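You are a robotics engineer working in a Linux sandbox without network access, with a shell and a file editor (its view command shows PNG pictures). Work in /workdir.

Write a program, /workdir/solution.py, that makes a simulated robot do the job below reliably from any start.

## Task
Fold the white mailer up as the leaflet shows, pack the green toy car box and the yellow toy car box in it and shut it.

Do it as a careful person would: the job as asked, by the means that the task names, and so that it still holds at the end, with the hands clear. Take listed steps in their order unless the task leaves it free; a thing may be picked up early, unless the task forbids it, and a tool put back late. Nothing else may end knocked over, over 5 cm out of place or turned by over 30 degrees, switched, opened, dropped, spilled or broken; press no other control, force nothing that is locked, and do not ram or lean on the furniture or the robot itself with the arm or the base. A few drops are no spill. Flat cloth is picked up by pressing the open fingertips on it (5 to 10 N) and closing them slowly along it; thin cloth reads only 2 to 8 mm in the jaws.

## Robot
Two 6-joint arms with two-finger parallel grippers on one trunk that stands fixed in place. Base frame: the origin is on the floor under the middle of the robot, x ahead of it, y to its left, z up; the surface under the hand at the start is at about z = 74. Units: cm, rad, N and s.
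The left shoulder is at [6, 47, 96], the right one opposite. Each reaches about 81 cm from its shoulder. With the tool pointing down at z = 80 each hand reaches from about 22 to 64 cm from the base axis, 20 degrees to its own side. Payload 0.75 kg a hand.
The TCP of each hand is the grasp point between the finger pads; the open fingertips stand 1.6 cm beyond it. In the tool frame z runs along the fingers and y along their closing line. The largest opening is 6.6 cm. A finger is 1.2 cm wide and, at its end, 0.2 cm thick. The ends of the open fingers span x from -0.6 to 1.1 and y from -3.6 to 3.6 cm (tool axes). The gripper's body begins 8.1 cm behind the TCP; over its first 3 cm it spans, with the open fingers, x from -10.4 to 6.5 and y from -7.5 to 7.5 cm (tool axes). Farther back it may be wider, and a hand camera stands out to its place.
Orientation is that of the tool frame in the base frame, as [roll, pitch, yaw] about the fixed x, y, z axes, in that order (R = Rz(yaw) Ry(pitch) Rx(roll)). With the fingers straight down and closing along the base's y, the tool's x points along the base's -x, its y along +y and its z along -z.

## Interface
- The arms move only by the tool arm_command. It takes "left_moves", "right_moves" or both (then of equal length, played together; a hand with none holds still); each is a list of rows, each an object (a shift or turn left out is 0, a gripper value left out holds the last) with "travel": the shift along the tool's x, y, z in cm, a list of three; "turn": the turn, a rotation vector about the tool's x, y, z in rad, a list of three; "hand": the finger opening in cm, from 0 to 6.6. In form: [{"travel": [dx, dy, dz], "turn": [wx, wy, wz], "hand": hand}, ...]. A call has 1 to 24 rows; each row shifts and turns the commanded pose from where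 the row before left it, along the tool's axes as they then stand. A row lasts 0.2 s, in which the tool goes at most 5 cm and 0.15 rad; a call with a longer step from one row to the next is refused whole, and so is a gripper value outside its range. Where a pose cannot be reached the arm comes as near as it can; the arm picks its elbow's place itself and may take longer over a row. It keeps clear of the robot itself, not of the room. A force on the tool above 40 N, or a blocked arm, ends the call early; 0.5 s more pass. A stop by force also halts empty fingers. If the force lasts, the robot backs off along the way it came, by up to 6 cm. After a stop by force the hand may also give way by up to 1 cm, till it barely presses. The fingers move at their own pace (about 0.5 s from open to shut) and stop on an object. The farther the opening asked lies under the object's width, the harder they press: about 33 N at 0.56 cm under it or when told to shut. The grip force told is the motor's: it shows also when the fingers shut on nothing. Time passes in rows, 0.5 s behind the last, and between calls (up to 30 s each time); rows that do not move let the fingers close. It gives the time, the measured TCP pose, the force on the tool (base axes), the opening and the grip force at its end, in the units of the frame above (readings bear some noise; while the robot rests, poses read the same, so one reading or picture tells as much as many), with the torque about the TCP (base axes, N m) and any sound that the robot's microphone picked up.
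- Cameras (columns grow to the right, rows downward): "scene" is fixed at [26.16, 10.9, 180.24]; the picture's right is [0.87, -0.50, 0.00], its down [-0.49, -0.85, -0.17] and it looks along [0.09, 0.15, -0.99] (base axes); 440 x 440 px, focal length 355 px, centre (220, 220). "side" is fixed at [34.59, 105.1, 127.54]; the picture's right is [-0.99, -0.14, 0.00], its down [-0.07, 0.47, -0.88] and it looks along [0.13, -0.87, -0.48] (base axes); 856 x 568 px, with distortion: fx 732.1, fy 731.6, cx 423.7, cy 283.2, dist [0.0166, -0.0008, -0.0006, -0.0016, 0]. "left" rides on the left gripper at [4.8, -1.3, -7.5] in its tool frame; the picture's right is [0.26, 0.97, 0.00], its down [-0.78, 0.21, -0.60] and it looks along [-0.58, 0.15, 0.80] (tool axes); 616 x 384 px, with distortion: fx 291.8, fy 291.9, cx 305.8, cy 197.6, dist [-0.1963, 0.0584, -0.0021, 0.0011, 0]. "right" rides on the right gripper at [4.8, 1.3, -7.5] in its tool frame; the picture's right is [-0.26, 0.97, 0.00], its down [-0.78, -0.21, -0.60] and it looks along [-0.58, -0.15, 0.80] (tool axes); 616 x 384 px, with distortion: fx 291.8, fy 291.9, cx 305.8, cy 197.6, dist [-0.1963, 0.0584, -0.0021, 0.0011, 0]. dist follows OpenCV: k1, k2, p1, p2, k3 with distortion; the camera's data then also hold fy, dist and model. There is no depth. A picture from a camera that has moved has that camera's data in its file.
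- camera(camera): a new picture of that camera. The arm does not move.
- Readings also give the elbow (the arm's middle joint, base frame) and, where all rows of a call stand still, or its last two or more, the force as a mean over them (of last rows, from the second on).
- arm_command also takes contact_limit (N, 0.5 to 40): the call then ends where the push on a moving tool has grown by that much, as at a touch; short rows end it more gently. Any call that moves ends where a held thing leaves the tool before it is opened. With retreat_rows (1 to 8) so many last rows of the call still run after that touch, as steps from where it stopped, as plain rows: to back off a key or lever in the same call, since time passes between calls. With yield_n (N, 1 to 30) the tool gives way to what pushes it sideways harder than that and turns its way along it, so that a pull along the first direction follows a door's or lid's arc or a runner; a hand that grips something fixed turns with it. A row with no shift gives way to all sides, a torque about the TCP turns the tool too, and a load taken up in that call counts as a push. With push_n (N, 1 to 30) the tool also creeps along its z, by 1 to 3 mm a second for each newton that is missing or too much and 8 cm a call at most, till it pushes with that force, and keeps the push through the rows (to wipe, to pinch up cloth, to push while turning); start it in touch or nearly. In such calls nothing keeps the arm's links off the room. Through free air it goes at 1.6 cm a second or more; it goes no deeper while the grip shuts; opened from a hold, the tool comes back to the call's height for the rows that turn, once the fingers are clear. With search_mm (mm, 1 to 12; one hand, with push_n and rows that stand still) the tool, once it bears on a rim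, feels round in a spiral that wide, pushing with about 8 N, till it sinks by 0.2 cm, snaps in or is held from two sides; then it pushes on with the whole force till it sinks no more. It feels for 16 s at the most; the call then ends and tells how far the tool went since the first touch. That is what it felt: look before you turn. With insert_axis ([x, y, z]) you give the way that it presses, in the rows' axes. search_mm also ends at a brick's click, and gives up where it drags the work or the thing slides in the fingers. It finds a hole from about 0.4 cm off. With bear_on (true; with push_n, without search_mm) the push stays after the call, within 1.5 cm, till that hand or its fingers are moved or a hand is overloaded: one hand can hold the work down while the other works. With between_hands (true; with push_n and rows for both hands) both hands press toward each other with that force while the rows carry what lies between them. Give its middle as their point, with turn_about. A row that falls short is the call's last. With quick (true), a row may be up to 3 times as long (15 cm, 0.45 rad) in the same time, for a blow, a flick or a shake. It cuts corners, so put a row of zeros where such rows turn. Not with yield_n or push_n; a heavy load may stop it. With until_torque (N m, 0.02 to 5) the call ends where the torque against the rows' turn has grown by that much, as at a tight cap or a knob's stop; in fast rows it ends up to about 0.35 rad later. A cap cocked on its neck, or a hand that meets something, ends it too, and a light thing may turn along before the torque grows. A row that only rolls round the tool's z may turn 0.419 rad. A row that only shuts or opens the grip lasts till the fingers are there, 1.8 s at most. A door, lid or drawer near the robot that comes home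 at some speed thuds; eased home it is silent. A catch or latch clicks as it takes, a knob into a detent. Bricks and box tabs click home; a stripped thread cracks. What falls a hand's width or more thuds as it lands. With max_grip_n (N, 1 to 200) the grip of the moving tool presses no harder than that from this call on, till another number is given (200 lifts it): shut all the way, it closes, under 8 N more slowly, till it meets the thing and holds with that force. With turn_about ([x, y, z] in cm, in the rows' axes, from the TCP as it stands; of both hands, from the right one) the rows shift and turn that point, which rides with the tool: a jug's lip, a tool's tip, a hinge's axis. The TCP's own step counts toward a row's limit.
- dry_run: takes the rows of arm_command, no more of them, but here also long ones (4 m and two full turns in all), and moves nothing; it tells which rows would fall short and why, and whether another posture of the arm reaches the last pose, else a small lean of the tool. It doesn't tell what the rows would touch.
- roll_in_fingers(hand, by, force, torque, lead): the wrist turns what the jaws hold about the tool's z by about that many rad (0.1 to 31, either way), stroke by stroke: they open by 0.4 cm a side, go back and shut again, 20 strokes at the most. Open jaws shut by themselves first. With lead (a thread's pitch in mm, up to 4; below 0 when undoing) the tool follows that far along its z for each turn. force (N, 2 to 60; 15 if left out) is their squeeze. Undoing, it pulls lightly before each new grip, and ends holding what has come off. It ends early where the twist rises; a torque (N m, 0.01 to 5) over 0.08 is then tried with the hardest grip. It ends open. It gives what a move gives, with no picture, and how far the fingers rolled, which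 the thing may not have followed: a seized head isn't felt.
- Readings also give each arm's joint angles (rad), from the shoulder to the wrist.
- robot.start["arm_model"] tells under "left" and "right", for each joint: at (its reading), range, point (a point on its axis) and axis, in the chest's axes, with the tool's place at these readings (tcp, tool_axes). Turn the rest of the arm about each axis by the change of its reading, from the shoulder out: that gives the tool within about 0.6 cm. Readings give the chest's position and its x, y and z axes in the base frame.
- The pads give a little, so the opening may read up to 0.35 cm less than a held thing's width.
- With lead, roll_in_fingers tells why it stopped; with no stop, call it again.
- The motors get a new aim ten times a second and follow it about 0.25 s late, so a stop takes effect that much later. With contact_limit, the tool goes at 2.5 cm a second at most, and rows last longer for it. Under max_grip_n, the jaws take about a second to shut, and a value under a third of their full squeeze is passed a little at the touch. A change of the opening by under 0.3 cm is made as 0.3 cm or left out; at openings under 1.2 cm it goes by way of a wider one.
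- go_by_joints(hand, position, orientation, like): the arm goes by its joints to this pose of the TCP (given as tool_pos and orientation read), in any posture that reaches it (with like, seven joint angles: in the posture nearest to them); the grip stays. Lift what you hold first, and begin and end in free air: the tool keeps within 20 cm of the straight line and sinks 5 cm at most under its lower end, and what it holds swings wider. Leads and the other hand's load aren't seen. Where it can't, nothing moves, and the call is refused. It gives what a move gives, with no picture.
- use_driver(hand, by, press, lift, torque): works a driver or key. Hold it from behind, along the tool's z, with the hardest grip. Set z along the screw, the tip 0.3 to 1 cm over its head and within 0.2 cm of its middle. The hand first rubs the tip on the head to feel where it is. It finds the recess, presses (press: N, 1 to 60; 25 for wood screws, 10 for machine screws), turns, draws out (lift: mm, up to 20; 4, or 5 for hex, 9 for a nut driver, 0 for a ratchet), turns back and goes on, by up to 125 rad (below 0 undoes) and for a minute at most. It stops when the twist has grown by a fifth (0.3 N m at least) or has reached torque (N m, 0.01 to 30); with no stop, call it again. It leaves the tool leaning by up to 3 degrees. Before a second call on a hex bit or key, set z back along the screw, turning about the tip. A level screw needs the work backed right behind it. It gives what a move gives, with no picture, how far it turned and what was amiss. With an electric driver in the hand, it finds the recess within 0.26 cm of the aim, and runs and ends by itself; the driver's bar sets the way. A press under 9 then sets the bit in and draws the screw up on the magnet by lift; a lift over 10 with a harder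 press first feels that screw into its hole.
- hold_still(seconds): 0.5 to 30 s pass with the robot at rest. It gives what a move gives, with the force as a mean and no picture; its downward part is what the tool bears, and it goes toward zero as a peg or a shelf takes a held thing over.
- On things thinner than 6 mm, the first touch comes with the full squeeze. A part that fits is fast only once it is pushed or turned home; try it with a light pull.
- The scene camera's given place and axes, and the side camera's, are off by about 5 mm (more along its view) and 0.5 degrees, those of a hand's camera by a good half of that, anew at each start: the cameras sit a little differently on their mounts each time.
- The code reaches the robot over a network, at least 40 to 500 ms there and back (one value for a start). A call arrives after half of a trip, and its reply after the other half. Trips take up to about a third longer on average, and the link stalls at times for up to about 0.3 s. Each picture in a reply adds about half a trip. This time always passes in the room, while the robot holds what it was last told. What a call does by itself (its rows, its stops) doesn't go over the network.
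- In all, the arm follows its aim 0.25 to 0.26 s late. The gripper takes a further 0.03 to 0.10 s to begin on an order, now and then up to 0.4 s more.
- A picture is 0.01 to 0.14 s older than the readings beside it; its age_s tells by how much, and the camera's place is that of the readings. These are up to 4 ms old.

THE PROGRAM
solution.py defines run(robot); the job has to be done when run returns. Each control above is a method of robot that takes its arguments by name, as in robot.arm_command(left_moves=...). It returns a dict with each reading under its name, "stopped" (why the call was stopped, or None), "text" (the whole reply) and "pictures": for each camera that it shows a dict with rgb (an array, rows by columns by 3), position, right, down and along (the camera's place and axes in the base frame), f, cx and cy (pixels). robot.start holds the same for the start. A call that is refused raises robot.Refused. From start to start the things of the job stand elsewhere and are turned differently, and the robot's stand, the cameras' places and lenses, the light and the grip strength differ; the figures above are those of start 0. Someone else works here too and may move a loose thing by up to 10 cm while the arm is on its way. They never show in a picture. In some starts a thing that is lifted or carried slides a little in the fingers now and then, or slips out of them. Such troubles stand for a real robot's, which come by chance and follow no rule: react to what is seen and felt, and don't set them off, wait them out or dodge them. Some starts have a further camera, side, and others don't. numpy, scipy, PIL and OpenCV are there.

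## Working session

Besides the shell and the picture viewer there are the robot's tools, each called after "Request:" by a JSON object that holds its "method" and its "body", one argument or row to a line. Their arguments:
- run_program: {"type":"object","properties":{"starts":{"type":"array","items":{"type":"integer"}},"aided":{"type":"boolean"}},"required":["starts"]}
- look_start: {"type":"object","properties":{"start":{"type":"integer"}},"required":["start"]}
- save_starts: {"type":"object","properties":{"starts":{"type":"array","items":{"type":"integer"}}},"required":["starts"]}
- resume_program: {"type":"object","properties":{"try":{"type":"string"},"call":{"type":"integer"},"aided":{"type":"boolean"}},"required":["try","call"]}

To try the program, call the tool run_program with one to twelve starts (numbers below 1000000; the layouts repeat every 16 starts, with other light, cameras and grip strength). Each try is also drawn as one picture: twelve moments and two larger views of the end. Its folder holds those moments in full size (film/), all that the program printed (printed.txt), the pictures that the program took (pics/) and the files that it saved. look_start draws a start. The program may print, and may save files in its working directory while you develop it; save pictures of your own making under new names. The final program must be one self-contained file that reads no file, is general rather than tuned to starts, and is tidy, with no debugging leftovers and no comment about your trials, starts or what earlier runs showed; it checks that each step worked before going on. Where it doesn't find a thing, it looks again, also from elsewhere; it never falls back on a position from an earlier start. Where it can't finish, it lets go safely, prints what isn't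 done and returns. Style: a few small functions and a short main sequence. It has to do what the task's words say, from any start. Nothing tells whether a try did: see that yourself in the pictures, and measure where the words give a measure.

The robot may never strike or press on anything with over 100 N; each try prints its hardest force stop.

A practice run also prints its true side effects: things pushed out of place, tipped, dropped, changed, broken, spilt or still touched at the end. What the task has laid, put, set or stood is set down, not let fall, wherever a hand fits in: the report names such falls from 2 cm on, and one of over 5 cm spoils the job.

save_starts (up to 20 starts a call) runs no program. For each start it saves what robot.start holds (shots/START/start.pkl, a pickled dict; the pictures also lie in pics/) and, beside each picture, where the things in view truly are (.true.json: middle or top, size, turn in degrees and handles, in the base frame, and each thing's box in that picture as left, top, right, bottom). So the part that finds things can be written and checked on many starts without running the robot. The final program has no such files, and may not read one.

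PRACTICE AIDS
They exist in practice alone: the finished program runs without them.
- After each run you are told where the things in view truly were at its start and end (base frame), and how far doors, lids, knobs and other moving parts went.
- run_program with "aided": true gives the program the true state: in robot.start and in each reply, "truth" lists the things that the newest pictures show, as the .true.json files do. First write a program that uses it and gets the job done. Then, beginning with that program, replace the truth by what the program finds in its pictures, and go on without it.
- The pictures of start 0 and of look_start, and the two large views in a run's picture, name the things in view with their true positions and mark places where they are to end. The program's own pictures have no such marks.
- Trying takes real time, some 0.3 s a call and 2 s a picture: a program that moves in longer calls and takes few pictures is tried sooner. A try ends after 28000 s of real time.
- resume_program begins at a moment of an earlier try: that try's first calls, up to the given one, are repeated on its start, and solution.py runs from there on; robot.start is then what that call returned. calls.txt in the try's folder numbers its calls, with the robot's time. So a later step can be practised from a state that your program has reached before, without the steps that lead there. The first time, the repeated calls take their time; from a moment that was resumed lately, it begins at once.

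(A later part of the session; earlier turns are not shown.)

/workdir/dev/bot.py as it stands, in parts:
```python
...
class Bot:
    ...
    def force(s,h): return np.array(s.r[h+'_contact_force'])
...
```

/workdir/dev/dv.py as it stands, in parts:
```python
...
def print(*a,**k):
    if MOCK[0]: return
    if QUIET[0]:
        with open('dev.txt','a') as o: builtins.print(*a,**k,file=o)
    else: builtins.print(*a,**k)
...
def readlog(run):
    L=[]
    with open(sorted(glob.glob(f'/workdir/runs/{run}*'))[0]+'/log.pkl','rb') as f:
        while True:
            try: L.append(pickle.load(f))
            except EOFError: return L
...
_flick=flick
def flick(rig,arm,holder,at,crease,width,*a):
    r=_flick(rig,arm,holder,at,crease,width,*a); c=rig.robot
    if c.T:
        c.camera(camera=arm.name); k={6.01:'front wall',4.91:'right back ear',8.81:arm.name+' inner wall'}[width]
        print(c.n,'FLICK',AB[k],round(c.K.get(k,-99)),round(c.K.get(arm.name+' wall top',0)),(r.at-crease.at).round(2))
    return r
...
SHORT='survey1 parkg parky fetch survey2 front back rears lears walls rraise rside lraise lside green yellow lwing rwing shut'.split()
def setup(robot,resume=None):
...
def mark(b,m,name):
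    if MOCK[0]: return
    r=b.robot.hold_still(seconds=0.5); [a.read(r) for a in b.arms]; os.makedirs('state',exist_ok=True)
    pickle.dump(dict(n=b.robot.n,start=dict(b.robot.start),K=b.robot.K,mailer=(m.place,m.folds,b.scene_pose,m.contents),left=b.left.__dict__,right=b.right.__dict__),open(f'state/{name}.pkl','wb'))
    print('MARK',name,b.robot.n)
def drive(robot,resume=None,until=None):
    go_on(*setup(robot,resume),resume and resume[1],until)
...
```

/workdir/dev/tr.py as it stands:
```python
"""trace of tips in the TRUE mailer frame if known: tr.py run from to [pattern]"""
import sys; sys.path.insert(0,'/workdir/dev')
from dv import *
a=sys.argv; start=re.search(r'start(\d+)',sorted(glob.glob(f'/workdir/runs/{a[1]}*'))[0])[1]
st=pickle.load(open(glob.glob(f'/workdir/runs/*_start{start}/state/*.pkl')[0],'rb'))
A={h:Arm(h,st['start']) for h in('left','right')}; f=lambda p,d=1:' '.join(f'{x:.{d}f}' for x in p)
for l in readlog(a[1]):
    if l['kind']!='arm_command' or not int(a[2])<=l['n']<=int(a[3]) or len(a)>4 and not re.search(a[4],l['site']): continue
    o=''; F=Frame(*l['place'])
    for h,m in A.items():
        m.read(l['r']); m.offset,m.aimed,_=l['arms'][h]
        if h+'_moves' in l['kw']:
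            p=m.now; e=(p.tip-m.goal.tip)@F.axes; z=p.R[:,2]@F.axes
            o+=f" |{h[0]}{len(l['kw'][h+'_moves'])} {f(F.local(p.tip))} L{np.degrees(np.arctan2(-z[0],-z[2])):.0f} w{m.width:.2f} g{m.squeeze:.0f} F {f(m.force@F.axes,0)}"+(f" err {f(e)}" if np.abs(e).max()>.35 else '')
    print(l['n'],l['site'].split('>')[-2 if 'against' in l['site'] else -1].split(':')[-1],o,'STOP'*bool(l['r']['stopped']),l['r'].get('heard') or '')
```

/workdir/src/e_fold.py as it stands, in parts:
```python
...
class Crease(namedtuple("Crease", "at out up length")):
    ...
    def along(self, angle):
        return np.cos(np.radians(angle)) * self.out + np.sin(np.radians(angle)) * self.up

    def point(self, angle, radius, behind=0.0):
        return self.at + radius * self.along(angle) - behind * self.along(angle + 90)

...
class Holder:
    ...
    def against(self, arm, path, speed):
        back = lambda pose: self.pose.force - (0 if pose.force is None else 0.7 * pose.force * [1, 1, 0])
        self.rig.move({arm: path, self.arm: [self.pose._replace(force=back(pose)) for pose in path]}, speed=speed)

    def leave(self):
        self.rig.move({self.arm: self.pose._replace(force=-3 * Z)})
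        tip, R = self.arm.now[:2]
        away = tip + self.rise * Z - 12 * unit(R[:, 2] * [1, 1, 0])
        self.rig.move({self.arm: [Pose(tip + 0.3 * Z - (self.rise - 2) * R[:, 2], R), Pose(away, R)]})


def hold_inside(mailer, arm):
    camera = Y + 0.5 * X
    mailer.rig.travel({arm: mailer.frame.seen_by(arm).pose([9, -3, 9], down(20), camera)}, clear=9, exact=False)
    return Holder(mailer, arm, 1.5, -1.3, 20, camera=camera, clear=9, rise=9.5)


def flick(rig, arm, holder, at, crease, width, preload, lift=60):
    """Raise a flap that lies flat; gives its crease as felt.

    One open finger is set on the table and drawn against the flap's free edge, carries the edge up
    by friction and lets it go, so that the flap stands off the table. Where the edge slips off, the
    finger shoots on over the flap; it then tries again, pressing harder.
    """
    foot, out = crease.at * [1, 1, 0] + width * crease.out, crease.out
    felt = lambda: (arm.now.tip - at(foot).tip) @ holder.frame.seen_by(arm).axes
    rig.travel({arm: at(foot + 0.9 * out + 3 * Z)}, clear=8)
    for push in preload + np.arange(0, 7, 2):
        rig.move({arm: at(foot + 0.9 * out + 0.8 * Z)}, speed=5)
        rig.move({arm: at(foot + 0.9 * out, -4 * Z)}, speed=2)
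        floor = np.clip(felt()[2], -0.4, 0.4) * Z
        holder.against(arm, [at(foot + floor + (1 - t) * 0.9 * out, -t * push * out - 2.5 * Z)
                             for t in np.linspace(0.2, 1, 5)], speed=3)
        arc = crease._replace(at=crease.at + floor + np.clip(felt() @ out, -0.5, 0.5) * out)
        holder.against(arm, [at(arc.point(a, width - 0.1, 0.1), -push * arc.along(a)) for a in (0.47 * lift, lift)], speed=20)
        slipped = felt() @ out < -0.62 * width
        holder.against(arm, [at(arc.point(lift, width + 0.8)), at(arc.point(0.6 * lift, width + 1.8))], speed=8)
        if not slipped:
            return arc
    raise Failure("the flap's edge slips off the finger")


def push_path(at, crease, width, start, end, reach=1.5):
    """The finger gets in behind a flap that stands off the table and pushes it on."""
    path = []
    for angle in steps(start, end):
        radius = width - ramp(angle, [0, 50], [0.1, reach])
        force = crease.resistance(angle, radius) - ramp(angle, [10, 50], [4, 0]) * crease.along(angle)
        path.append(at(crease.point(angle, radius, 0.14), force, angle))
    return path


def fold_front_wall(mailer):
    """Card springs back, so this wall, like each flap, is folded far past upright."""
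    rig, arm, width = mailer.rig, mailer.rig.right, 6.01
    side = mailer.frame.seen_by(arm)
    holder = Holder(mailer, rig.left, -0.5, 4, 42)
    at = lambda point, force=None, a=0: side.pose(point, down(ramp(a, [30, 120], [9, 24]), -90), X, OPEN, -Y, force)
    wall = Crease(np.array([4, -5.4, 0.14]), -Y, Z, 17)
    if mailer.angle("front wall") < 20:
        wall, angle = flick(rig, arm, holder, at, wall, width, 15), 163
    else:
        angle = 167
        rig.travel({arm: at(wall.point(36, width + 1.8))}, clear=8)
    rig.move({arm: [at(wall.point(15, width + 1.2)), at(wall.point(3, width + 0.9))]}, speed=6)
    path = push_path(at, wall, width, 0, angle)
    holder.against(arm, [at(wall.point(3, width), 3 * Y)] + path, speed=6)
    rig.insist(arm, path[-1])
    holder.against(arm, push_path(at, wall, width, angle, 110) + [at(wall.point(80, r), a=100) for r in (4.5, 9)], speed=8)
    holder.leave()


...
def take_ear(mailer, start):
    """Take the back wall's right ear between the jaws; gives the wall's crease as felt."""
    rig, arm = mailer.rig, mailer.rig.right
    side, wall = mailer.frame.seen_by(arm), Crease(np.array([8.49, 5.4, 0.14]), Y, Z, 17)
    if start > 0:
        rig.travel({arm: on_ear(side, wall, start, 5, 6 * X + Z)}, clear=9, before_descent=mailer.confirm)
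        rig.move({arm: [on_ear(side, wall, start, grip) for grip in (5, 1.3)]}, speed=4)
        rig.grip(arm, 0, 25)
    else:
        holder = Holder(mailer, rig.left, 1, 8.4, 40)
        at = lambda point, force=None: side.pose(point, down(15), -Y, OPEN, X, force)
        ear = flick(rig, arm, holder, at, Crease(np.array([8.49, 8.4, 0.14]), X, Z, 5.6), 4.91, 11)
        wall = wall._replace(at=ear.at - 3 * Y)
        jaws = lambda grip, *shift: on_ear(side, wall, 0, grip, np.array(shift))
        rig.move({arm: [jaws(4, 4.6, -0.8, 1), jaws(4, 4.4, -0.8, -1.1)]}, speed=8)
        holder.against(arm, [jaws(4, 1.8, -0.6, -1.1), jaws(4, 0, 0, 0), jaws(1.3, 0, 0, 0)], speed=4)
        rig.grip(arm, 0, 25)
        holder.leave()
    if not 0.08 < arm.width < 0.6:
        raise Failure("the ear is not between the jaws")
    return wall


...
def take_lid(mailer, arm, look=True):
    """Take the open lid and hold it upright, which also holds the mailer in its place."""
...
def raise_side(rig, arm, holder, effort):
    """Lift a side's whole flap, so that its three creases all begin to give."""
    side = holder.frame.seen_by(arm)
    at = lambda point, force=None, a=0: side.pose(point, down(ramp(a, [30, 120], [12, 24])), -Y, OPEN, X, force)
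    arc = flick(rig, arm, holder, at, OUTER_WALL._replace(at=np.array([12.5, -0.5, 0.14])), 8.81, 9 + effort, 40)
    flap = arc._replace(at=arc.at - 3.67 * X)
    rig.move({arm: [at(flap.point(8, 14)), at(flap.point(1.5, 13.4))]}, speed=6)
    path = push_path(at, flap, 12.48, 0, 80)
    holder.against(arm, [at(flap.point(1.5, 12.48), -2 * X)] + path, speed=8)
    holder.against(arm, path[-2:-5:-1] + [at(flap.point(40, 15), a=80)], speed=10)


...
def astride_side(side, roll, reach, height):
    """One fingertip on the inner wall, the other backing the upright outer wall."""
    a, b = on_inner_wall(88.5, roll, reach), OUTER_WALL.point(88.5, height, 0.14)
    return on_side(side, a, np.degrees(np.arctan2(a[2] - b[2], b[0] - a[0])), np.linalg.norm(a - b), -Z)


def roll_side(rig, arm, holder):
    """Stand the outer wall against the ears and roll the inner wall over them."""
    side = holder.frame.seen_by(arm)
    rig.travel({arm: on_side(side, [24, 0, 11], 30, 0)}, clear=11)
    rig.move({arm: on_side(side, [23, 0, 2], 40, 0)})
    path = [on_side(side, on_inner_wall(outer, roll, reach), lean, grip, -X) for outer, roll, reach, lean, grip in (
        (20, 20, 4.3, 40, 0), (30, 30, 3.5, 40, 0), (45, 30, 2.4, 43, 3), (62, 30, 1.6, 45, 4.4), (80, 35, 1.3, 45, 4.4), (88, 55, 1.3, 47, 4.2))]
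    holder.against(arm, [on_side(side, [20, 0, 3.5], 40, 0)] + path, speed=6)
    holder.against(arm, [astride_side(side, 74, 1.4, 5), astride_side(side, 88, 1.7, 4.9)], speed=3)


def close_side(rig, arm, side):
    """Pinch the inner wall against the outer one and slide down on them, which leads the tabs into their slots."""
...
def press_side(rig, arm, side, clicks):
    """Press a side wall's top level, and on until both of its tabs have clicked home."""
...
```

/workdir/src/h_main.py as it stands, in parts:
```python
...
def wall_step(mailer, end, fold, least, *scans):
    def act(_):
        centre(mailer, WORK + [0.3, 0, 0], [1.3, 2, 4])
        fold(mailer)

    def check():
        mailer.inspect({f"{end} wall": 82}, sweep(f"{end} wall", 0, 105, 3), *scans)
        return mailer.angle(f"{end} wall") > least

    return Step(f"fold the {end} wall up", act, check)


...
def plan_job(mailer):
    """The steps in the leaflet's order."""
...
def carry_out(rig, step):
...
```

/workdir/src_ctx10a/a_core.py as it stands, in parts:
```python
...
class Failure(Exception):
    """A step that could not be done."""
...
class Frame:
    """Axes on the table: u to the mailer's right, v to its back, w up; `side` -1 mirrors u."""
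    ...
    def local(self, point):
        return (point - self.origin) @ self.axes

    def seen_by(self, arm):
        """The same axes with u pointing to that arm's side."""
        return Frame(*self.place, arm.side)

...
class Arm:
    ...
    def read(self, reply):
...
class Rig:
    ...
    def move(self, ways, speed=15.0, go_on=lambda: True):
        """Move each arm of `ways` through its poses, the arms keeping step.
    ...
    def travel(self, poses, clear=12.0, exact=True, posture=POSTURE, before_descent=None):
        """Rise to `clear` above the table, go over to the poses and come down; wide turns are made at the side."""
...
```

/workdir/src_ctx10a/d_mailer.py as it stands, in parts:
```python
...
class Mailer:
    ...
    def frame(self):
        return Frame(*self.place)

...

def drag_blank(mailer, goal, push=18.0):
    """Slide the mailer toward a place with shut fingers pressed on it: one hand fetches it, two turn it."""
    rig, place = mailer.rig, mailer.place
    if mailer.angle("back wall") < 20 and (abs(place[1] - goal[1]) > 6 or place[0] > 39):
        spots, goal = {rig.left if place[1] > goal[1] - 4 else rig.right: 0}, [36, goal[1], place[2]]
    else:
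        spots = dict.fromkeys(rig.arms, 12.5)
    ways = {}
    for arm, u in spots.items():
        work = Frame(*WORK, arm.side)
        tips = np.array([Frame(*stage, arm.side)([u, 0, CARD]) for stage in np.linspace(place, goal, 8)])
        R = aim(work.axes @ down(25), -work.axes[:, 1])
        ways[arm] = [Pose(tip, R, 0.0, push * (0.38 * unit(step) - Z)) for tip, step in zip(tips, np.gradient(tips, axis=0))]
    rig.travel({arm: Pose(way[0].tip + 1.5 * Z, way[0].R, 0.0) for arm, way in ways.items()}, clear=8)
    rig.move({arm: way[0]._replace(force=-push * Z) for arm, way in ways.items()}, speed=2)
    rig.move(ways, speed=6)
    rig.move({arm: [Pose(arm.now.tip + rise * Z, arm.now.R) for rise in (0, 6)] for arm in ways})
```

```bash
cd /workdir; cat > dev/flk.py <<'E'
import sys; sys.path.insert(0,'/workdir/dev')
from dv import *
for run in sorted(glob.glob('/workdir/runs/'+sys.argv[1]+'*')):
    name=run.split('/')[-1]; st=pickle.load(open(glob.glob(run+'/state/*.pkl')[0],'rb'))
    A={h:Arm(h,st['start']) for h in('left','right')}
    FL={int(l.split()[0]):l.split()[2:5] for l in open(run+'/dev.txt') if 'FLICK' in l}
    L=[l for l in readlog(name) if l['kind']=='arm_command' and 'flick' in l['site'] and 'against' in l['site']]; last=None; o=''
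    for a,b in zip(L[::3],L[1::3]):
        kind='fw' if 'front' in a['site'] else 'ear' if 'take_ear' in a['site'] else 'side'
        P=[]
        for h in ('right','left'):
            m=A[h]; m.read(a['r']); m.offset,m.aimed,_=a['arms'][h]
            if m.width>5: break
        F=Frame(*a['place']).seen_by(m); out=-Y if kind=='fw' else X
        f=lambda p:F.local(p.tip+p.R[:,1]*np.sign(p.R[:,1]@F.axes@out)*3.3)
        for l in (a,b):
            m.read(l['r']); m.offset,m.aimed,_=l['arms'][h]; P.append((f(m.now),f(m.goal)))
        width={'fw':6.01,'ear':4.91,'side':8.81}[kind]; edge={'fw':11.41,'ear':13.4,'side':21.31}[kind]
        at=P[0][0]-width*out; r=P[1][0]-at
        if kind!=last: o+='\n  '+kind
        last=kind; res=FL.get(b['n']+2)
        o+=f" [{a['n']} {P[0][0]@out-edge:.1f} r{np.hypot(r@out,r[2])-width:.1f} a{np.degrees(np.arctan2(r[2],r@out)):.0f} s{r@np.cross(out,Z):.1f}]"+(f"={res[1]}" if res else '')
    print(name,o)
E
python dev/flk.py 057 | cut -c1-400;  python dev/flk.py 056 | cut -c1-400
```

```text
057_start0 
  fw [140 0.2 r-0.6 a44 s-0.7]=14
  ear [189 0.0 r0.0 a37 s-0.1]=16
  side [344 0.2 r-0.7 a42 s0.2]=6 [435 0.4 r-0.7 a42 s0.1]=7
057_start10 
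  fw [129 -4.8 r-0.2 a37 s-0.4] [134 0.2 r-2.4 a91 s-1.8] [139 -0.7 r-2.3 a97 s-2.0] [144 -1.5 r-2.9 a99 s-2.2] [184 0.2 r-0.3 a37 s-0.4]=13
  ear [216 -0.0 r-1.8 a71 s1.5] [221 -0.1 r-1.7 a61 s1.2] [226 -4.3 r0.2 a22 s-0.1] [231 -5.1 r0.4 a18 s-0.6] [272 -2.8 r-0.1 a35 s-0.6] [277 -3.4 r0.2 a28 s-0.7] [282 -4.2 r0.6 a23 s-0.7] [287 -4.2 r0.2 a21 s-0.4] [313 -3.0 r-0.0 a32 s-0.3] [318 -3.5 r0.1 a27 s-0.7] [323 -4.1 r0.5 a22 s-0.8] [328 -4.1 r0.1 a21 s-0.6] [369 -2.9 r0.0 a34 s-0.6] [374 -3.4 r0.1 a28 s-0.5] [379 -3.9 r0.4 a23 s-1.0] [3
057_start13 
  fw [149 0.3 r-0.6 a44 s-0.7]=14
  ear [201 0.0 r-1.6 a76 s1.6] [206 -0.1 r-1.6 a68 s1.2] [211 -4.3 r0.3 a23 s-0.3] [216 -4.5 r0.1 a23 s-0.2] [261 -3.0 r-0.1 a35 s-0.3] [266 -3.5 r0.1 a28 s-0.6] [271 -4.1 r0.4 a22 s-0.7] [276 -4.2 r0.2 a22 s-0.2] [302 -3.1 r-0.1 a33 s-0.6] [307 -3.6 r0.2 a28 s-0.6] [312 -4.1 r0.4 a24 s-0.6] [317 -4.1 r0.1 a21 s-0.4] [358 -3.0 r-0.1 a35 s-0.5] [363 -3.5 r0.1 a28 s-0.6] [368 -4.1 r0.4 a23 s-0.7] [3
057_start15 
  fw [132 0.2 r-0.6 a39 s-0.7]=12
  ear [164 -0.0 r0.0 a50 s-0.5]=20
  side [329 0.3 r-0.9 a42 s0.5]=5
057_start18 
  fw [151 0.3 r-2.5 a86 s-2.2] [156 -0.5 r-0.9 a25 s-0.9]=9
  ear [203 0.0 r-1.6 a70 s1.6] [208 -0.1 r-1.5 a59 s1.1] [213 -3.8 r0.2 a23 s-0.3] [218 -4.3 r-0.1 a23 s0.1] [259 -3.1 r0.0 a35 s-0.3] [264 -3.6 r0.2 a28 s-0.4] [269 -4.2 r0.4 a23 s-0.5] [274 -4.1 r0.2 a23 s-0.4] [302 -2.9 r0.1 a35 s-0.4] [307 -3.5 r0.2 a27 s-0.4] [312 -4.1 r0.4 a22 s-0.4] [317 -4.1 r0.2 a22 s-0.2] [359 -3.2 r0.1 a34 s-0.4] [364 -3.8 r0.3 a29 s-0.6] [369 -4.2 r0.4 a23 s-0.5] [374 
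057_start3 
  fw [140 0.2 r-2.0 a88 s-2.0] [145 -0.6 r-2.2 a93 s-2.1] [150 -6.9 r1.3 a30 s0.3] [155 -7.6 r1.4 a25 s0.3] [196 0.2 r-0.8 a47 s-0.4]=10
  ear [228 0.0 r-1.8 a74 s1.9] [233 -0.2 r-1.8 a67 s1.5] [238 -4.4 r0.6 a21 s-0.6] [243 -4.5 r0.4 a21 s-0.3] [284 -3.1 r0.1 a33 s-0.4] [289 -3.6 r0.2 a26 s-0.7] [294 -4.2 r0.7 a23 s-0.6] [299 -4.2 r0.4 a20 s-0.5] [325 -3.1 r-0.1 a32 s-0.5] [330 -3.7 r0.3 a28 s-0.5] [335 -4.2 r0.4 a23 s-0.7] [340 -4.2 r0.2 a22 s-0.4] [369 -3.2 r0.1 a31 s-0.5] [374 -3.7 r0.2 a26 s-0.8] [379 -4.0 r0.3 a22 s-0.6] [384
057_start5 
  fw [138 0.1 r-2.1 a75 s-1.7] [143 -0.9 r-0.5 a38 s-0.2]=17
  ear [206 -0.1 r-1.5 a71 s1.5] [211 -0.2 r-1.6 a60 s1.2] [216 -4.3 r0.6 a23 s-0.8] [221 -4.4 r0.6 a20 s-0.4] [248 -3.3 r0.0 a31 s-0.5] [253 -3.9 r0.4 a25 s-0.4] [258 -4.3 r0.6 a21 s-0.9] [263 -4.5 r0.0 a23 s0.1] [303 -3.1 r0.1 a35 s-0.6] [308 -3.8 r0.4 a27 s-0.6] [313 -4.2 r0.8 a21 s-0.8] [318 -4.2 r0.2 a22 s-0.3] [344 -3.1 r-0.1 a33 s-0.5] [349 -3.9 r0.4 a27 s-0.6] [354 -4.2 r0.0 a26 s0.1] [359 
057_start7 
  fw [132 0.2 r-0.5 a44 s-0.5]=15
  ear [165 0.0 r-0.0 a41 s-0.2]=19
  side [314 0.2 r-0.9 a43 s0.6]=6 [404 0.1 r-0.9 a43 s0.3]=7
056_start1 
  fw [141 0.2 r-2.0 a87 s-1.9]=2 [173 0.1 r-0.6 a45 s-0.6]=17
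  ear [219 0.0 r0.1 a38 s-0.2]=18
  side [373 0.3 r-0.8 a43 s0.5]=4 [440 0.1 r-0.8 a45 s0.5]=6
056_start10 
  fw [132 -3.9 r-0.5 a41 s-0.6]=0 [163 0.2 r-2.2 a92 s-1.9]=0 [194 0.2 r-1.9 a92 s-2.3]=1 [257 0.1 r-0.9 a37 s-0.8]=14
  ear [303 -0.1 r0.1 a37 s-0.1]=17
  side [462 0.0 r-0.7 a41 s0.1]=11 [531 0.3 r-0.9 a42 s0.3]=8
056_start11 
  fw [137 0.2 r-0.2 a44 s-0.4]=16
  ear [169 -0.1 r-0.0 a39 s-0.3]=17
  side [323 0.2 r-1.0 a44 s0.6]=7 [395 0.2 r-0.4 a44 s0.3]=5
056_start12 
  fw [147 0.2 r-1.8 a85 s-1.5]=4 [179 0.1 r-0.7 a48 s-0.4]=21
  ear [212 -0.0 r-1.6 a75 s1.5]=8
  side [377 0.2 r-1.0 a46 s0.9]=6 [443 0.3 r-0.7 a43 s0.2]=7
056_start5 
  fw [169 0.1 r-1.2 a58 s-0.8]=10
  ear [201 -0.0 r0.1 a41 s-0.1]=20
  side [444 0.2 r-1.1 a43 s0.6]=5
056_start6 
  fw [155 0.2 r-0.2 a44 s-0.4]=16
  ear [190 0.1 r0.0 a39 s-0.3]=18
  side [346 0.2 r-1.3 a48 s1.0]=6 [415 0.2 r-0.9 a42 s0.3]=8
056_start8 
  fw [135 0.1 r-0.2 a40 s-0.3]=16
  ear [168 -0.1 r0.0 a43 s-0.3]=22
  side [329 0.1 r-1.3 a48 s1.0]=0 [401 0.1 r-1.1 a44 s0.6]=8 [473 0.2 r-0.9 a46 s0.5]=6
056_start9 
  fw [129 0.3 r-0.4 a41 s-0.5]=14
  ear [176 0.1 r0.1 a39 s-0.1]=16
  side [332 0.1 r-1.0 a46 s0.7]=6 [399 0.2 r-0.7 a42 s0.2]=7
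```

```bash
cd /workdir; cat > dev/flk2.py <<'E'
import sys; sys.path.insert(0,'/workdir/dev')
from dv import *
rows=[]
for run in sorted(glob.glob('/workdir/runs/'+sys.argv[1]+'*')):
    name=run.split('/')[-1]; st=pickle.load(open(glob.glob(run+'/state/*.pkl')[0],'rb'))
    A={h:Arm(h,st['start']) for h in('left','right')}
    ALL=readlog(name); byn={l['n']:l for l in ALL}
    L=[l for l in ALL if l['kind']=='arm_command' and 'flick' in l['site'] and 'against' in l['site']]
    for a,b in zip(L[::3],L[1::3]):
        kind='fw' if 'front' in a['site'] else 'ear' if 'take_ear' in a['site'] else 'side'
        if kind!=sys.argv[2]: continue
        m=A['right']; F=Frame(*a['place']).seen_by(m); out=-Y if kind=='fw' else X
        f=lambda p:F.local(p.tip+p.R[:,1]*np.sign(p.R[:,1]@F.axes@out)*3.3)
        P=[]
        for l in (byn[a['n']-2],byn[a['n']-1],a,b):
            m.read(l['r']); m.offset,m.aimed,_=l['arms']['right']; P.append((f(m.now),m.force@F.axes,m.now.R.T@F.axes,l['r']['t']))
        width={'fw':6.01,'ear':4.91,'side':8.81}[kind]; edge={'fw':11.41,'ear':13.4,'side':21.31}[kind]
        at=P[2][0]-width*out; r=P[3][0]-at; ang=np.degrees(np.arctan2(r[2],r@out))
        if abs(P[2][0]@out-edge)>.45: continue
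        z=P[2][2][2]; y=P[2][2][1]
        rows.append((ang,f"{name[1:3]+name[9:]:5} {a['n']} a{ang:.0f} z {P[0][0][2]:.2f} {P[1][0][2]:.2f} {P[2][0][2]:.2f} e{P[2][0]@out-edge:.2f} s{P[2][0]@np.cross(out,Z):.1f} F0{(P[1][1]-P[0][1]).round()} F{(P[2][1]-P[0][1]).round()} lean{np.degrees(np.arctan2(-z@out,-z[2])):.0f} roll{np.degrees(np.arcsin(z@np.cross(out,Z))):.0f} dt{P[3][3]-P[2][3]:.1f} n{len(b['kw']['right_moves'])} off{np.degrees(m.offset).round()}"))
for _,r in sorted(rows): print(r)
E
python dev/flk2.py '05[67]' ear; python dev/flk2.py '05[67]' fw
```

```text
570   189 a37 z 0.71 0.11 0.11 e0.01 s-8.2 F0[ 3. -1. 11.] F[ 24. -13.   8.] lean15 roll0 dt1.2 n2 off[ 0.  0. -0.  0.  1. -2.]
5610  303 a37 z 0.72 0.20 0.26 e-0.08 s-8.1 F0[ 1.  1. 10.] F[19. -6.  5.] lean16 roll1 dt1.3 n2 off[ 1. -0.  0. -4.  0. -0.]
561   219 a38 z 0.83 0.17 0.15 e0.04 s-8.0 F0[ 1. -1. 10.] F[ 23. -13.   8.] lean15 roll1 dt1.1 n2 off[-0. -0.  0.  1. -1.  4.]
569   176 a39 z 0.67 0.04 0.04 e0.09 s-8.2 F0[ 4. -5.  9.] F[ 24. -13.   7.] lean15 roll1 dt1.0 n2 off[ 1.  0. -1. -1. -1. -2.]
566   190 a39 z 0.80 0.01 0.03 e0.13 s-8.2 F0[ 2. -2.  8.] F[ 21. -11.   6.] lean15 roll1 dt1.2 n2 off[-1.  0. -0.  4. -1.  4.]
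5611  169 a39 z 0.59 0.14 0.16 e-0.05 s-8.0 F0[-3.  6. 10.] F[19. -6.  6.] lean15 roll1 dt1.1 n2 off[ 1.  0. -0. -4.  1.  1.]
577   165 a41 z 0.84 0.17 0.15 e0.02 s-8.1 F0[ 4. -5.  8.] F[ 24. -14.   8.] lean15 roll1 dt1.2 n2 off[-0. -0. -0.  2. -3. -3.]
565   201 a41 z 0.73 0.04 0.05 e-0.04 s-8.2 F0[ 5. -5.  8.] F[ 24. -13.   6.] lean15 roll1 dt1.2 n2 off[ 1.  0. -0. -4.  1. -2.]
568   168 a43 z 0.59 0.19 0.19 e-0.07 s-8.1 F0[ 5. -6. 10.] F[ 21. -10.   6.] lean15 roll1 dt1.2 n2 off[-1. -0. -0.  2. -0.  1.]
5715  164 a50 z 0.80 0.25 0.26 e-0.04 s-8.1 F0[ 7. -7. 10.] F[ 27. -15.   7.] lean15 roll1 dt1.1 n2 off[ 1. -0. -0. -2. -1. -2.]
5718  208 a59 z 0.70 0.27 0.27 e-0.08 s-8.0 F0[ 2. -3.  9.] F[ 25. -10.   6.] lean15 roll1 dt1.2 n2 off[-1. -1.  0.  5. -1.  4.]
575   211 a60 z 0.88 0.02 0.05 e-0.22 s-7.9 F0[ 4. -3. 10.] F[ 26. -13.   6.] lean15 roll1 dt1.1 n2 off[ 1.  0. -0. -4.  1. -1.]
5710  221 a61 z 0.69 0.13 0.18 e-0.14 s-7.8 F0[ 4. -5. 10.] F[ 24. -13.   8.] lean15 roll1 dt1.4 n2 off[ 1.  0.  0. -4.  1. -0.]
573   233 a67 z 0.81 0.08 0.12 e-0.16 s-8.2 F0[ 3. -5.  6.] F[ 26. -15.   5.] lean15 roll1 dt1.0 n2 off[ 0.  0. -0. -2.  1. -1.]
5713  206 a68 z 0.90 0.19 0.22 e-0.14 s-8.2 F0[ 4. -7.  8.] F[ 27. -15.   4.] lean15 roll0 dt1.0 n2 off[-0. -0.  0.  1.  0. -1.]
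5718  203 a70 z 0.84 0.28 0.30 e0.04 s-8.0 F0[ 2. -2.  9.] F[ 23. -12.   8.] lean15 roll1 dt1.1 n2 off[-1. -1.  0.  5. -1.  4.]
5710  216 a71 z 0.72 0.15 0.19 e-0.02 s-7.9 F0[ 5. -6.  7.] F[ 24. -16.   7.] lean15 roll1 dt1.3 n2 off[ 1.  0.  0. -4.  1. -0.]
575   206 a71 z 0.84 0.05 0.06 e-0.07 s-8.0 F0[ 4. -5.  6.] F[ 25. -14.   5.] lean15 roll1 dt1.2 n2 off[ 1.  0. -0. -4.  1. -1.]
573   228 a74 z 0.79 0.08 0.12 e0.02 s-8.3 F0[ 2. -2. 10.] F[ 24. -16.   7.] lean15 roll1 dt1.2 n2 off[ 0.  0. -0. -2.  1. -1.]
5612  212 a75 z 0.79 0.14 0.17 e-0.03 s-8.1 F0[1. 0. 8.] F[ 22. -10.   8.] lean15 roll1 dt1.2 n2 off[-1.  0. -0. -1.  2.  1.]
5713  201 a76 z 0.84 0.22 0.22 e0.03 s-8.2 F0[ 3. -4.  8.] F[ 24. -14.   7.] lean15 roll0 dt1.1 n2 off[-0. -0.  0.  1.  0. -1.]
5610  257 a37 z 0.62 0.31 0.31 e0.12 s-4.3 F0[ 5. -1. 11.] F[ 19. -30.  10.] lean10 roll-1 dt1.5 n3 off[ 1. -0.  0. -4.  0. -0.]
5710  184 a37 z 0.80 0.24 0.25 e0.20 s-4.2 F0[ 7. -3.  8.] F[ 16. -25.   7.] lean10 roll-1 dt1.3 n2 off[ 1.  0.  0. -4.  1. -0.]
5715  132 a39 z 0.67 0.13 0.16 e0.19 s-4.1 F0[ 7. -3. 10.] F[ 16. -24.   8.] lean10 roll-1 dt1.0 n2 off[ 1. -0. -0. -2. -1. -2.]
568   135 a40 z 0.65 0.04 0.08 e0.11 s-4.1 F0[3. 0. 9.] F[ 10. -19.   6.] lean9 roll-1 dt1.1 n2 off[-1. -0. -0.  2. -0.  1.]
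569   129 a41 z 0.75 0.08 0.08 e0.33 s-4.1 F0[ 5. -3.  8.] F[ 13. -23.   7.] lean9 roll-1 dt1.0 n2 off[ 1.  0. -1. -1. -1. -2.]
5611  137 a44 z 0.73 0.03 0.09 e0.22 s-4.1 F0[1. 1. 7.] F[  7. -18.   2.] lean10 roll-0 dt1.1 n2 off[ 1.  0. -0. -4.  1.  1.]
577   132 a44 z 0.81 0.14 0.15 e0.16 s-4.0 F0[ 4. -3.  9.] F[ 10. -22.   4.] lean10 roll-0 dt1.3 n2 off[-0. -0. -0.  2. -3. -3.]
566   155 a44 z 0.83 0.06 0.02 e0.16 s-4.4 F0[ 6. -2.  6.] F[ 12. -21.   4.] lean10 roll-1 dt1.3 n2 off[-1.  0. -0.  4. -1.  4.]
570   140 a44 z 0.86 0.05 0.07 e0.18 s-4.3 F0[ 1.  0. 11.] F[  9. -22.   4.] lean9 roll-1 dt1.3 n2 off[ 0.  0. -0.  0.  1. -2.]
5713  149 a44 z 0.73 0.13 0.16 e0.27 s-4.2 F0[ 2. -1.  8.] F[ 11. -22.   5.] lean10 roll-0 dt1.1 n2 off[-0. -0.  0.  1.  0. -1.]
561   173 a45 z 0.71 0.07 0.10 e0.12 s-4.2 F0[ 4. -1. 10.] F[ 10. -22.   7.] lean10 roll-0 dt1.1 n2 off[-0. -0.  0.  1. -1.  4.]
573   196 a47 z 0.86 0.19 0.22 e0.18 s-4.4 F0[ 4. -2.  9.] F[ 17. -25.   8.] lean9 roll-1 dt0.9 n2 off[ 0.  0. -0. -2.  1. -1.]
5612  179 a48 z 0.85 0.14 0.16 e0.07 s-4.4 F0[ 6. -2. 10.] F[ 15. -24.   6.] lean10 roll-1 dt1.3 n2 off[-1.  0. -0. -1.  2.  1.]
565   169 a58 z 0.72 0.03 0.04 e0.15 s-4.1 F0[ 4. -1.  6.] F[ 11. -20.   4.] lean10 roll-0 dt1.2 n2 off[ 1.  0. -0. -4.  1. -2.]
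575   138 a75 z 0.72 0.01 0.04 e0.15 s-4.1 F0[ 2. -0.  7.] F[ 13. -24.   5.] lean10 roll-1 dt1.2 n2 off[ 1.  0. -0. -4.  1. -1.]
5612  147 a85 z 0.66 0.14 0.15 e0.17 s-4.2 F0[ 4. -1. 11.] F[ 11. -19.   5.] lean9 roll-1 dt1.3 n2 off[-1.  0. -0. -1.  2.  1.]
5718  151 a86 z 0.81 0.27 0.28 e0.30 s-4.2 F0[ 4. -1.  4.] F[ 10. -22.   9.] lean10 roll-1 dt1.2 n2 off[-1. -1.  0.  5. -1.  4.]
561   141 a87 z 0.52 0.10 0.09 e0.19 s-3.9 F0[ 6. -3. 11.] F[ 15. -20.   8.] lean10 roll-0 dt1.1 n2 off[-0. -0.  0.  1. -1.  4.]
573   140 a88 z 0.79 0.23 0.25 e0.17 s-4.1 F0[ 6. -3.  9.] F[ 11. -23.   5.] lean10 roll-0 dt1.0 n2 off[ 0.  0. -0. -2.  1. -1.]
5710  134 a91 z 0.66 0.24 0.27 e0.21 s-4.1 F0[ 4. -0. 10.] F[ 15. -26.  10.] lean10 roll-1 dt1.3 n2 off[ 1.  0.  0. -4.  1. -0.]
5610  194 a92 z 0.76 0.31 0.32 e0.15 s-4.3 F0[ 8. -3. 10.] F[ 14. -27.   5.] lean10 roll-1 dt1.4 n2 off[ 1. -0.  0. -4.  0. -0.]
5610  163 a92 z 0.58 0.31 0.35 e0.22 s-4.1 F0[ 4. -1. 10.] F[ 15. -23.   9.] lean10 roll-1 dt1.4 n2 off[ 1. -0.  0. -4.  0. -0.]
```

```bash
cd /workdir; python dev/tr.py 057_start10 118 146; echo; python dev/tr.py 056_start10 126 133; echo; python dev/tr.py 057_start10 244 250;  python dev/tr.py 057_start0 160 165
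```

```text
118 35  |l3 0.5 4.1 4.8 L-42 w0.00 g22 F -4 -4 3  
120 35  |l2 0.5 4.1 1.3 L-42 w0.00 g22 F -2 -3 4  
121 36  |l5 0.2 4.0 0.4 L-42 w0.00 g21 F -3 -3 24  
122 64  |r15 22.2 -0.4 14.0 L1 w6.55 g0 F -0 0 3  
123 64  |r19 22.0 -0.4 14.0 L0 w6.55 g0 F 4 -6 -1 err -0.4 -0.2 0.0  
124 64  |r23 3.7 -9.3 8.0 L0 w6.55 g0 F 9 -2 1  
125 64  |r2 4.3 -9.0 3.6 L-0 w6.55 g0 F -1 0 3  
126 64  |r1 3.8 -8.9 3.6 L0 w6.55 g0 F 9 -2 2  
127 66  |r3 4.0 -9.1 1.3 L0 w6.55 g0 F -1 1 2  
128 67  |r2 4.1 -9.2 0.8 L-0 w6.53 g0 F 2 -1 11  
129 69  |l5 0.3 4.0 0.4 L-41 w0.00 g22 F -0 9 22 |r5 5.3 -3.4 1.3 L-1 w6.59 g1 F 6 -5 4 err 1.3 4.8 0.5  
130 72  |l2 0.3 4.0 0.4 L-41 w0.00 g22 F -5 -0 24 |r2 5.6 -2.0 4.6 L-2 w6.55 g0 F 1 -1 -3 err 1.6 2.7 -1.3  
131 74  |l5 0.3 4.0 0.4 L-41 w0.00 g22 F -7 -6 28 |r5 3.9 -8.0 5.3 L0 w6.55 g0 F -10 4 -2  
132 66  |r5 3.9 -9.1 1.2 L-0 w6.55 g0 F -1 0 1  
133 67  |r2 4.0 -9.1 0.8 L-0 w6.53 g0 F 4 -0 11  
134 69  |l5 0.3 4.1 0.4 L-41 w0.00 g22 F -2 8 23 |r5 4.0 -8.4 0.9 L-1 w6.61 g1 F 14 -26 11  
135 72  |l2 0.2 4.1 0.4 L-41 w0.00 g22 F -3 3 21 |r2 6.1 -2.3 4.4 L-3 w6.55 g0 F 2 2 -3 err 2.1 3.1 -1.5  
136 74  |l6 0.2 4.1 0.4 L-41 w0.00 g22 F -6 -3 26 |r6 3.8 -8.8 5.4 L0 w6.55 g0 F -10 4 -3  
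137 66  |r5 4.0 -9.0 1.2 L-0 w6.55 g0 F -1 1 2  
138 67  |r2 4.0 -9.1 0.8 L-0 w6.53 g0 F 2 0 11  
139 69  |l5 0.2 4.2 0.4 L-41 w0.00 g22 F 0 13 21 |r5 4.2 -7.4 0.9 L-1 w6.61 g2 F 16 -25 11 err 0.2 0.7 0.1  
140 72  |l3 0.2 4.1 0.4 L-41 w0.00 g22 F -4 2 22 |r3 6.5 -1.0 4.6 L-3 w6.55 g0 F 2 -0 -2 err 2.5 3.7 -1.4  
141 74  |l6 0.2 4.1 0.4 L-41 w0.00 g22 F -5 -2 24 |r6 3.9 -8.0 5.4 L-0 w6.55 g0 F -10 3 -3  
142 66  |r5 4.0 -9.2 1.1 L-0 w6.55 g0 F 2 0 1  
143 67  |r2 4.1 -9.2 0.8 L-0 w6.53 g0 F 3 -1 14  
144 69  |l5 0.2 4.0 0.4 L-41 w0.00 g21 F -2 12 21 |r5 4.5 -6.7 0.9 L-1 w6.61 g2 F 15 -25 7 err 0.5 1.4 0.1  
145 72  |l3 0.1 4.0 0.4 L-41 w0.00 g22 F -4 3 22 err -0.4 0.0 0.1 |r3 6.9 -0.2 4.0 L-3 w6.55 g0 F 1 -0 -3 err 2.9 4.5 -2.0  
146 74  |l7 0.1 4.0 0.4 L-41 w0.00 g22 F -7 -6 26 err -0.4 0.0 0.1 |r7 3.8 -8.1 5.4 L0 w6.55 g0 F -10 5 -3  

126 63  |r15 22.4 -0.5 13.8 L1 w6.55 g0 F -1 0 2  
127 63  |r19 22.2 -0.6 13.9 L-0 w6.55 g0 F 4 -5 -0  
128 63  |r22 4.2 -9.3 8.1 L-0 w6.55 g0 F 8 -3 -0  
129 63  |r2 4.2 -9.1 3.4 L-1 w6.55 g0 F 1 -0 2  
130 64  |r3 4.2 -9.1 1.0 L-1 w6.55 g0 F 1 -1 3  
131 65  |r2 4.1 -9.1 0.8 L-0 w6.53 g0 F 6 -3 14  
132 67  |l5 0.4 3.9 0.4 L-41 w0.00 g22 F -1 5 22 |r5 5.0 -4.3 1.3 L-0 w6.59 g1 F 7 -6 6 err 1.0 3.9 0.5  
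133 70  |l2 0.4 3.9 0.4 L-41 w0.00 g22 F -1 1 22 |r2 5.6 -2.4 4.8 L-2 w6.55 g0 F 1 -1 -4 err 1.6 2.3 -1.2  

244 173  |l3 -21.5 1.1 13.9 L-20 w6.59 g0 F 1 5 -2 |r3 22.5 -5.1 13.7 L20 w6.57 g0 F -2 6 -2  
245 173  |l16 -21.3 1.0 14.0 L-25 w0.00 g22 F 3 4 -1 |r16 22.6 -5.0 13.8 L24 w0.00 g21 F -3 6 -2  
246 173  |l14 -12.6 0.0 8.0 L-25 w0.00 g22 F -5 -3 2 |r14 12.9 -0.1 7.9 L24 w0.00 g22 F 4 -5 1 err 0.4 -0.1 -0.1  
247 173  |l3 -12.7 -0.0 1.6 L-24 w0.00 g22 F 1 2 2 |r3 12.6 0.1 1.8 L25 w0.00 g22 F 3 -4 2  
248 174  |l4 -13.0 -0.3 0.3 L-24 w0.00 g22 F -12 -6 29 err -0.5 -0.3 0.0 |r4 12.7 -0.1 0.4 L24 w0.00 g22 F 7 -9 24  
249 175  |l9 -12.7 -0.2 0.6 L-24 w0.00 g0 F 2 2 -0 err -1.0 -1.5 0.3 |r9 12.8 -0.1 0.5 L24 w0.00 g22 F 4 -4 6 err -0.3 2.0 0.2 STOP 
250 175  |l9 -11.7 1.3 0.4 L-25 w0.00 g0 F -10 -14 26 |r9 13.8 -2.2 0.4 L24 w0.00 g21 F -2 9 12 err 0.7 -0.1 0.1  Traceback (most recent call last):
  File "/workdir/dev/tr.py", line 6, in <module>
    A={h:Arm(h,st['start']) for h in('left','right')}; f=lambda p,d=1:' '.join(f'{x:.{d}f}' for x in p)
               ~~^^^^^^^^^
KeyError: 'start'
```

```bash
cd /workdir; cat dev/ed.py; cp -r src src_ctx11a; python - <<'E'
import sys; sys.path.insert(0,'dev')
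p='src/e_fold.py'; s=open(p).read()
a=s.index('def flick('); b=s.index('def push_path(')
s=s[:a]+'''def flick(rig, arm, holder, at, crease, width, preload, lift=60):
    """Raise a flap that lies flat; gives its crease as felt, or None if the edge slipped off the finger.

    One open finger is set on the table and drawn against the flap's free edge, carries the edge up
    by friction and lets it go, so that the flap stands off the table.
    """
    foot, out = crease.at * [1, 1, 0] + width * crease.out, crease.out
    felt = lambda: (arm.now.tip - at(foot).tip) @ holder.frame.seen_by(arm).axes
    rig.travel({arm: at(foot + 0.9 * out + 3 * Z)}, clear=8)
    rig.move({arm: at(foot + 0.9 * out + 0.8 * Z)}, speed=5)
    rig.move({arm: at(foot + 0.9 * out, -4 * Z)}, speed=2)
    floor = np.clip(felt()[2], -0.4, 0.4) * Z
    holder.against(arm, [at(foot + floor, -4 * out - 6 * Z), at(foot + floor, -preload * out - 5 * Z)], speed=2)
    arc = crease._replace(at=crease.at + floor + np.clip(felt() @ out, -0.5, 0.5) * out)
    holder.against(arm, [at(arc.point(a, width - 0.1, 0.1), -preload * arc.along(a)) for a in (0.47 * lift, lift)], speed=20)
    slipped = felt() @ out < -0.62 * width
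    holder.against(arm, [at(arc.point(lift, width + 0.8)), at(arc.point(0.6 * lift, width + 1.8))], speed=8)
    return arc, slipped


'''+s[b:]
s=s.replace('''        wall, angle = flick(rig, arm, holder, at, wall, width, 15), 163
''','''        (wall, slipped), angle = flick(rig, arm, holder, at, wall, width, 14), 163
        if slipped:
            raise Failure("the wall's edge slipped off the finger")
''')
s=s.replace("ear = flick(rig","ear, _ = flick(rig").replace("arc = flick(rig","arc, _ = flick(rig")
s=s.replace('''(20, 20, 4.3, 40, 0), (30, 30, 3.5, 40, 0), (45, 30, 2.4, 43, 3), (62, 30, 1.6, 45, 4.4), (80, 35, 1.3, 45, 4.4), (88, 55, 1.3, 47, 4.2))]''',
'''(20, 20, 4.3, 40, 0), (30, 30, 3.9, 40, 0), (45, 32, 3.6, 43, 3), (62, 34, 3.3, 45, 4.4), (78, 42, 3, 45, 4.6), (86, 58, 2.3, 47, 4.4))]''')
s=s.replace("astride_side(side, 74, 1.4, 5), astride_side(side, 88, 1.7, 4.9)","astride_side(side, 76, 1.4, 5), astride_side(side, 90, 1.6, 4.9)")
open(p,'w').write(s)
p='src/d_mailer.py'; s=open(p).read(); s=s.replace("push=18.0","push=16.0"); open(p,'w').write(s)
p='src/h_main.py'; s=open(p).read(); s=s.replace('''f"fold the {end} wall up", act, check)''','''f"fold the {end} wall up", act, check, 9)'''); open(p,'w').write(s)
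p='dev/dv.py'; s=open(p).read(); s=s.replace("(r.at-crease.at).round(2))","(r[0].at-crease.at).round(2),r[1])"); open(p,'w').write(s)
E
cat > solution.py <<'E'
import sys; sys.path.insert(0,'/workdir/dev')
from dv import *
def run(robot): drive(robot,('057_start15','rraise'),'rside')
E
```

```text
def sub(f,a,b):
    f='/workdir/'+f; s=open(f).read(); assert s.count(a)==1,(f,a,s.count(a)); open(f,'w').write(s.replace(a,b))
def between(f,a,b,new):
    f='/workdir/'+f; s=open(f).read(); i=s.index(a); j=s.index(b,i) if b else len(s); open(f,'w').write(s[:i]+new+s[j:])
```

Request:
{"method": "resume_program", "body": {
  "try": "057_start15",
  "call": 345,
  "aided": true
}}

```text
start 15: the program ran to its end; ended at 881 s after 62 calls; force stops 0; side effects: none; picture: runs/058_start15/film.png
truly, at the start (base frame, cm): white mailer middle [33.2, 21.7, 74.1], turned -116.0 degrees; green toy car box middle [27.2, 47.6, 74.9], turned 12.0 degrees; white mailer inside top [33.5, 21.5, 74.3], turned -116.0 degrees; yellow toy car box middle [37.9, -6.8, 74.9], turned -40.0 degrees; white mailer left front ear middle [30.4, 35.1, 74.1], turned to -0.0 degrees (shut 90.0, open 0.0); white mailer left wall top middle [39.8, 35.5, 74.1], turned to 0.0 degrees (shut 90.0, open 0.0); white mailer left inner wall middle [41.2, 38.5, 74.1], turned to 0.0 degrees (shut 90.0, open 0.0); white mailer left outer wall middle [38.3, 32.4, 74.1], turned to -0.0 degrees (shut 90.0, open 0.0); white mailer right inner wall middle [25.1, 4.9, 74.1], turned to 0.0 degrees (shut 90.0, open 0.0); white mailer right wall top middle [26.6, 7.9, 74.1], turned to 0.0 degrees (shut 90.0, open 0.0); white mailer right outer wall middle [28.0, 10.9, 74.1], turned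 to -0.0 degrees (shut 90.0, open 0.0); white mailer right back ear middle [36.0, 8.3, 74.1], turned to 0.0 degrees (shut 90.0, open 0.0); white mailer left back ear middle [45.4, 27.9, 74.1], turned to 0.0 degrees (shut 90.0, open 0.0); white mailer front wall middle [25.6, 25.3, 74.1], turned to 0.0 degrees (shut 90.0, open 0.0); white mailer right lid wing middle [44.0, 5.5, 74.1], turned to 0.0 degrees (shut 90.0, open 0.0); white mailer right front ear middle [21.0, 15.5, 74.1], turned to -0.0 degrees (shut 90.0, open 0.0)
truly, at the end (base frame, cm): white mailer middle [37.7, 5.2, 74.1], turned -90.0 degrees; green toy car box middle [27.2, 47.6, 74.9], turned 12.0 degrees; white mailer inside top [38.1, 5.2, 74.3], turned -90.0 degrees; yellow toy car box middle [50.6, -25.2, 74.9], turned -11.0 degrees; white mailer left inner wall middle [37.7, 23.8, 74.2], turned to 0.1 degrees (shut 90.0, open 0.0); white mailer left lid wing middle [42.9, 15.1, 85.5], turned to 5.7 degrees (shut 90.0, open 0.0); white mailer right lid wing middle [43.2, -4.8, 85.5], turned to 0.0 degrees (shut 90.0, open 0.0); white mailer left wall top middle [37.7, 20.5, 74.2], turned to 0.6 degrees (shut 90.0, open 0.0); white mailer right wall top middle [37.7, -3.3, 80.2], turned to 92.7 degrees (shut 90.0, open 0.0); white mailer left outer wall middle [37.7, 17.1, 74.1], turned to -0.0 degrees (shut 90.0, open 0.0); white mailer left back ear middle [40.7, 14.1, 77.1], turned to 79.4 degrees (shut 90.0, open 0.0); white mailer right outer wall middle [37.7, -3.7, 77.2], turned to 89.5 degrees (shut 90.0, open 0.0); white mailer left front ear middle [34.5, 13.6, 77.1], turned to 91.9 degrees (shut 90.0, open 0.0); white mailer right front ear middle [34.5, -3.3, 77.1], turned to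 89.5 degrees (shut 90.0, open 0.0); white mailer right inner wall middle [37.7, -2.9, 77.2], turned to 86.6 degrees (shut 90.0, open 0.0); white mailer right back ear middle [40.7, -3.3, 77.1], turned to 89.5 degrees (shut 90.0, open 0.0)
truly, parts that move: white mailer left front ear turns from 90 (shut) to 0 (open) degrees: -0 at the start, -61.6 to 172 on the way, 91.9 at the end; white mailer left wall top turns from 90 (shut) to 0 (open) degrees: 0 at the start, 0 to 0.7 on the way, 0.6 at the end; white mailer left inner wall turns from 90 (shut) to 0 (open) degrees: 0 at the start, 0 to 0.1 on the way, 0.1 at the end; white mailer left outer wall turns from 90 (shut) to 0 (open) degrees: -0 at the start, -0.1 to 3.2 on the way, -0 at the end; white mailer right inner wall turns from 90 (shut) to 0 (open) degrees: 0 at the start, -0.1 to 109.4 on the way, 86.6 at the end; white mailer right wall top turns from 90 (shut) to 0 (open) degrees: 0 at the start, 0 to 94 on the way, 92.7 at the end; white mailer right outer wall turns from 90 (shut) to 0 (open) degrees: -0 at the start, -0 to 94.1 on the way, 89.5 at the end; white mailer right back ear turns from 90 (shut) to 0 (open) degrees: 0 at the start, -47.6 to 172 on the way, 89.5 at the end
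```

```bash
cd /workdir; python dev/summ.py 058; grep -h "_side" runs/058*/dev.txt | cut -c1-150; cat > solution.py <<'E'
import sys; sys.path.insert(0,'/workdir/dev')
from dv import *
def run(robot):
    b,m=setup(robot,('057_start15','lears'))
    import dv
    S=dict(zip(SHORT,plan_job(m)))
    carry_out(b,S['rraise']); mark(b,m,'rraise')
    arm,other=b.right,b.left
    holder, side = hold_inside(m, other), m.frame.seen_by(arm)
    dv.roll_side(b, arm, holder)
    holder.leave()
    take_lid(m, other, look=False)
    dv.press_side(b, arm, side, dv.close_side(b, arm, side))
E
```

```text
058_start15 roll[94,44,22,82,63] s s s k2 close[90,80,100,86,87] press[90,93,86,88,88] [37.7 5.2 -90] lbe79+6 lfe92 lwg6-6 bw90 fw88 riw87 rwt93 <rside 407>
361 roll_side [ 7.78 -2.35  6.61] lean 42 w2.92 g1 F [ 5. -3.  2.] [94.1, 44.1, 21.7, 82.2, 62.6] clicks 0
377 >> close_side:275 ['stopped in row 1 (right hand): the held thing left the tool; the commanded pose is now the measured one']
379 >> close_side:275 ['stopped in row 1 (right hand): the held thing left the tool; the commanded pose is now the measured one']
381 >> close_side:277 ['stopped in row 1 (right hand): the held thing left the tool; the commanded pose is now the measured one']
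385 >> close_side:284 ['heard: click, click']
387 close_side [ 8.31 -1.18  1.13] lean -0 w0.85 g14 F [ 4. -2.  0.] [90.0, 80.3, 100.1, 86.5, 87.0] clicks 2
396 press_side [17.26 -2.02  9.84] lean -0 w0.00 g26 F [-7.  5. -2.] [89.5, 92.9, 86.4, 87.7, 88.2] clicks 2
```

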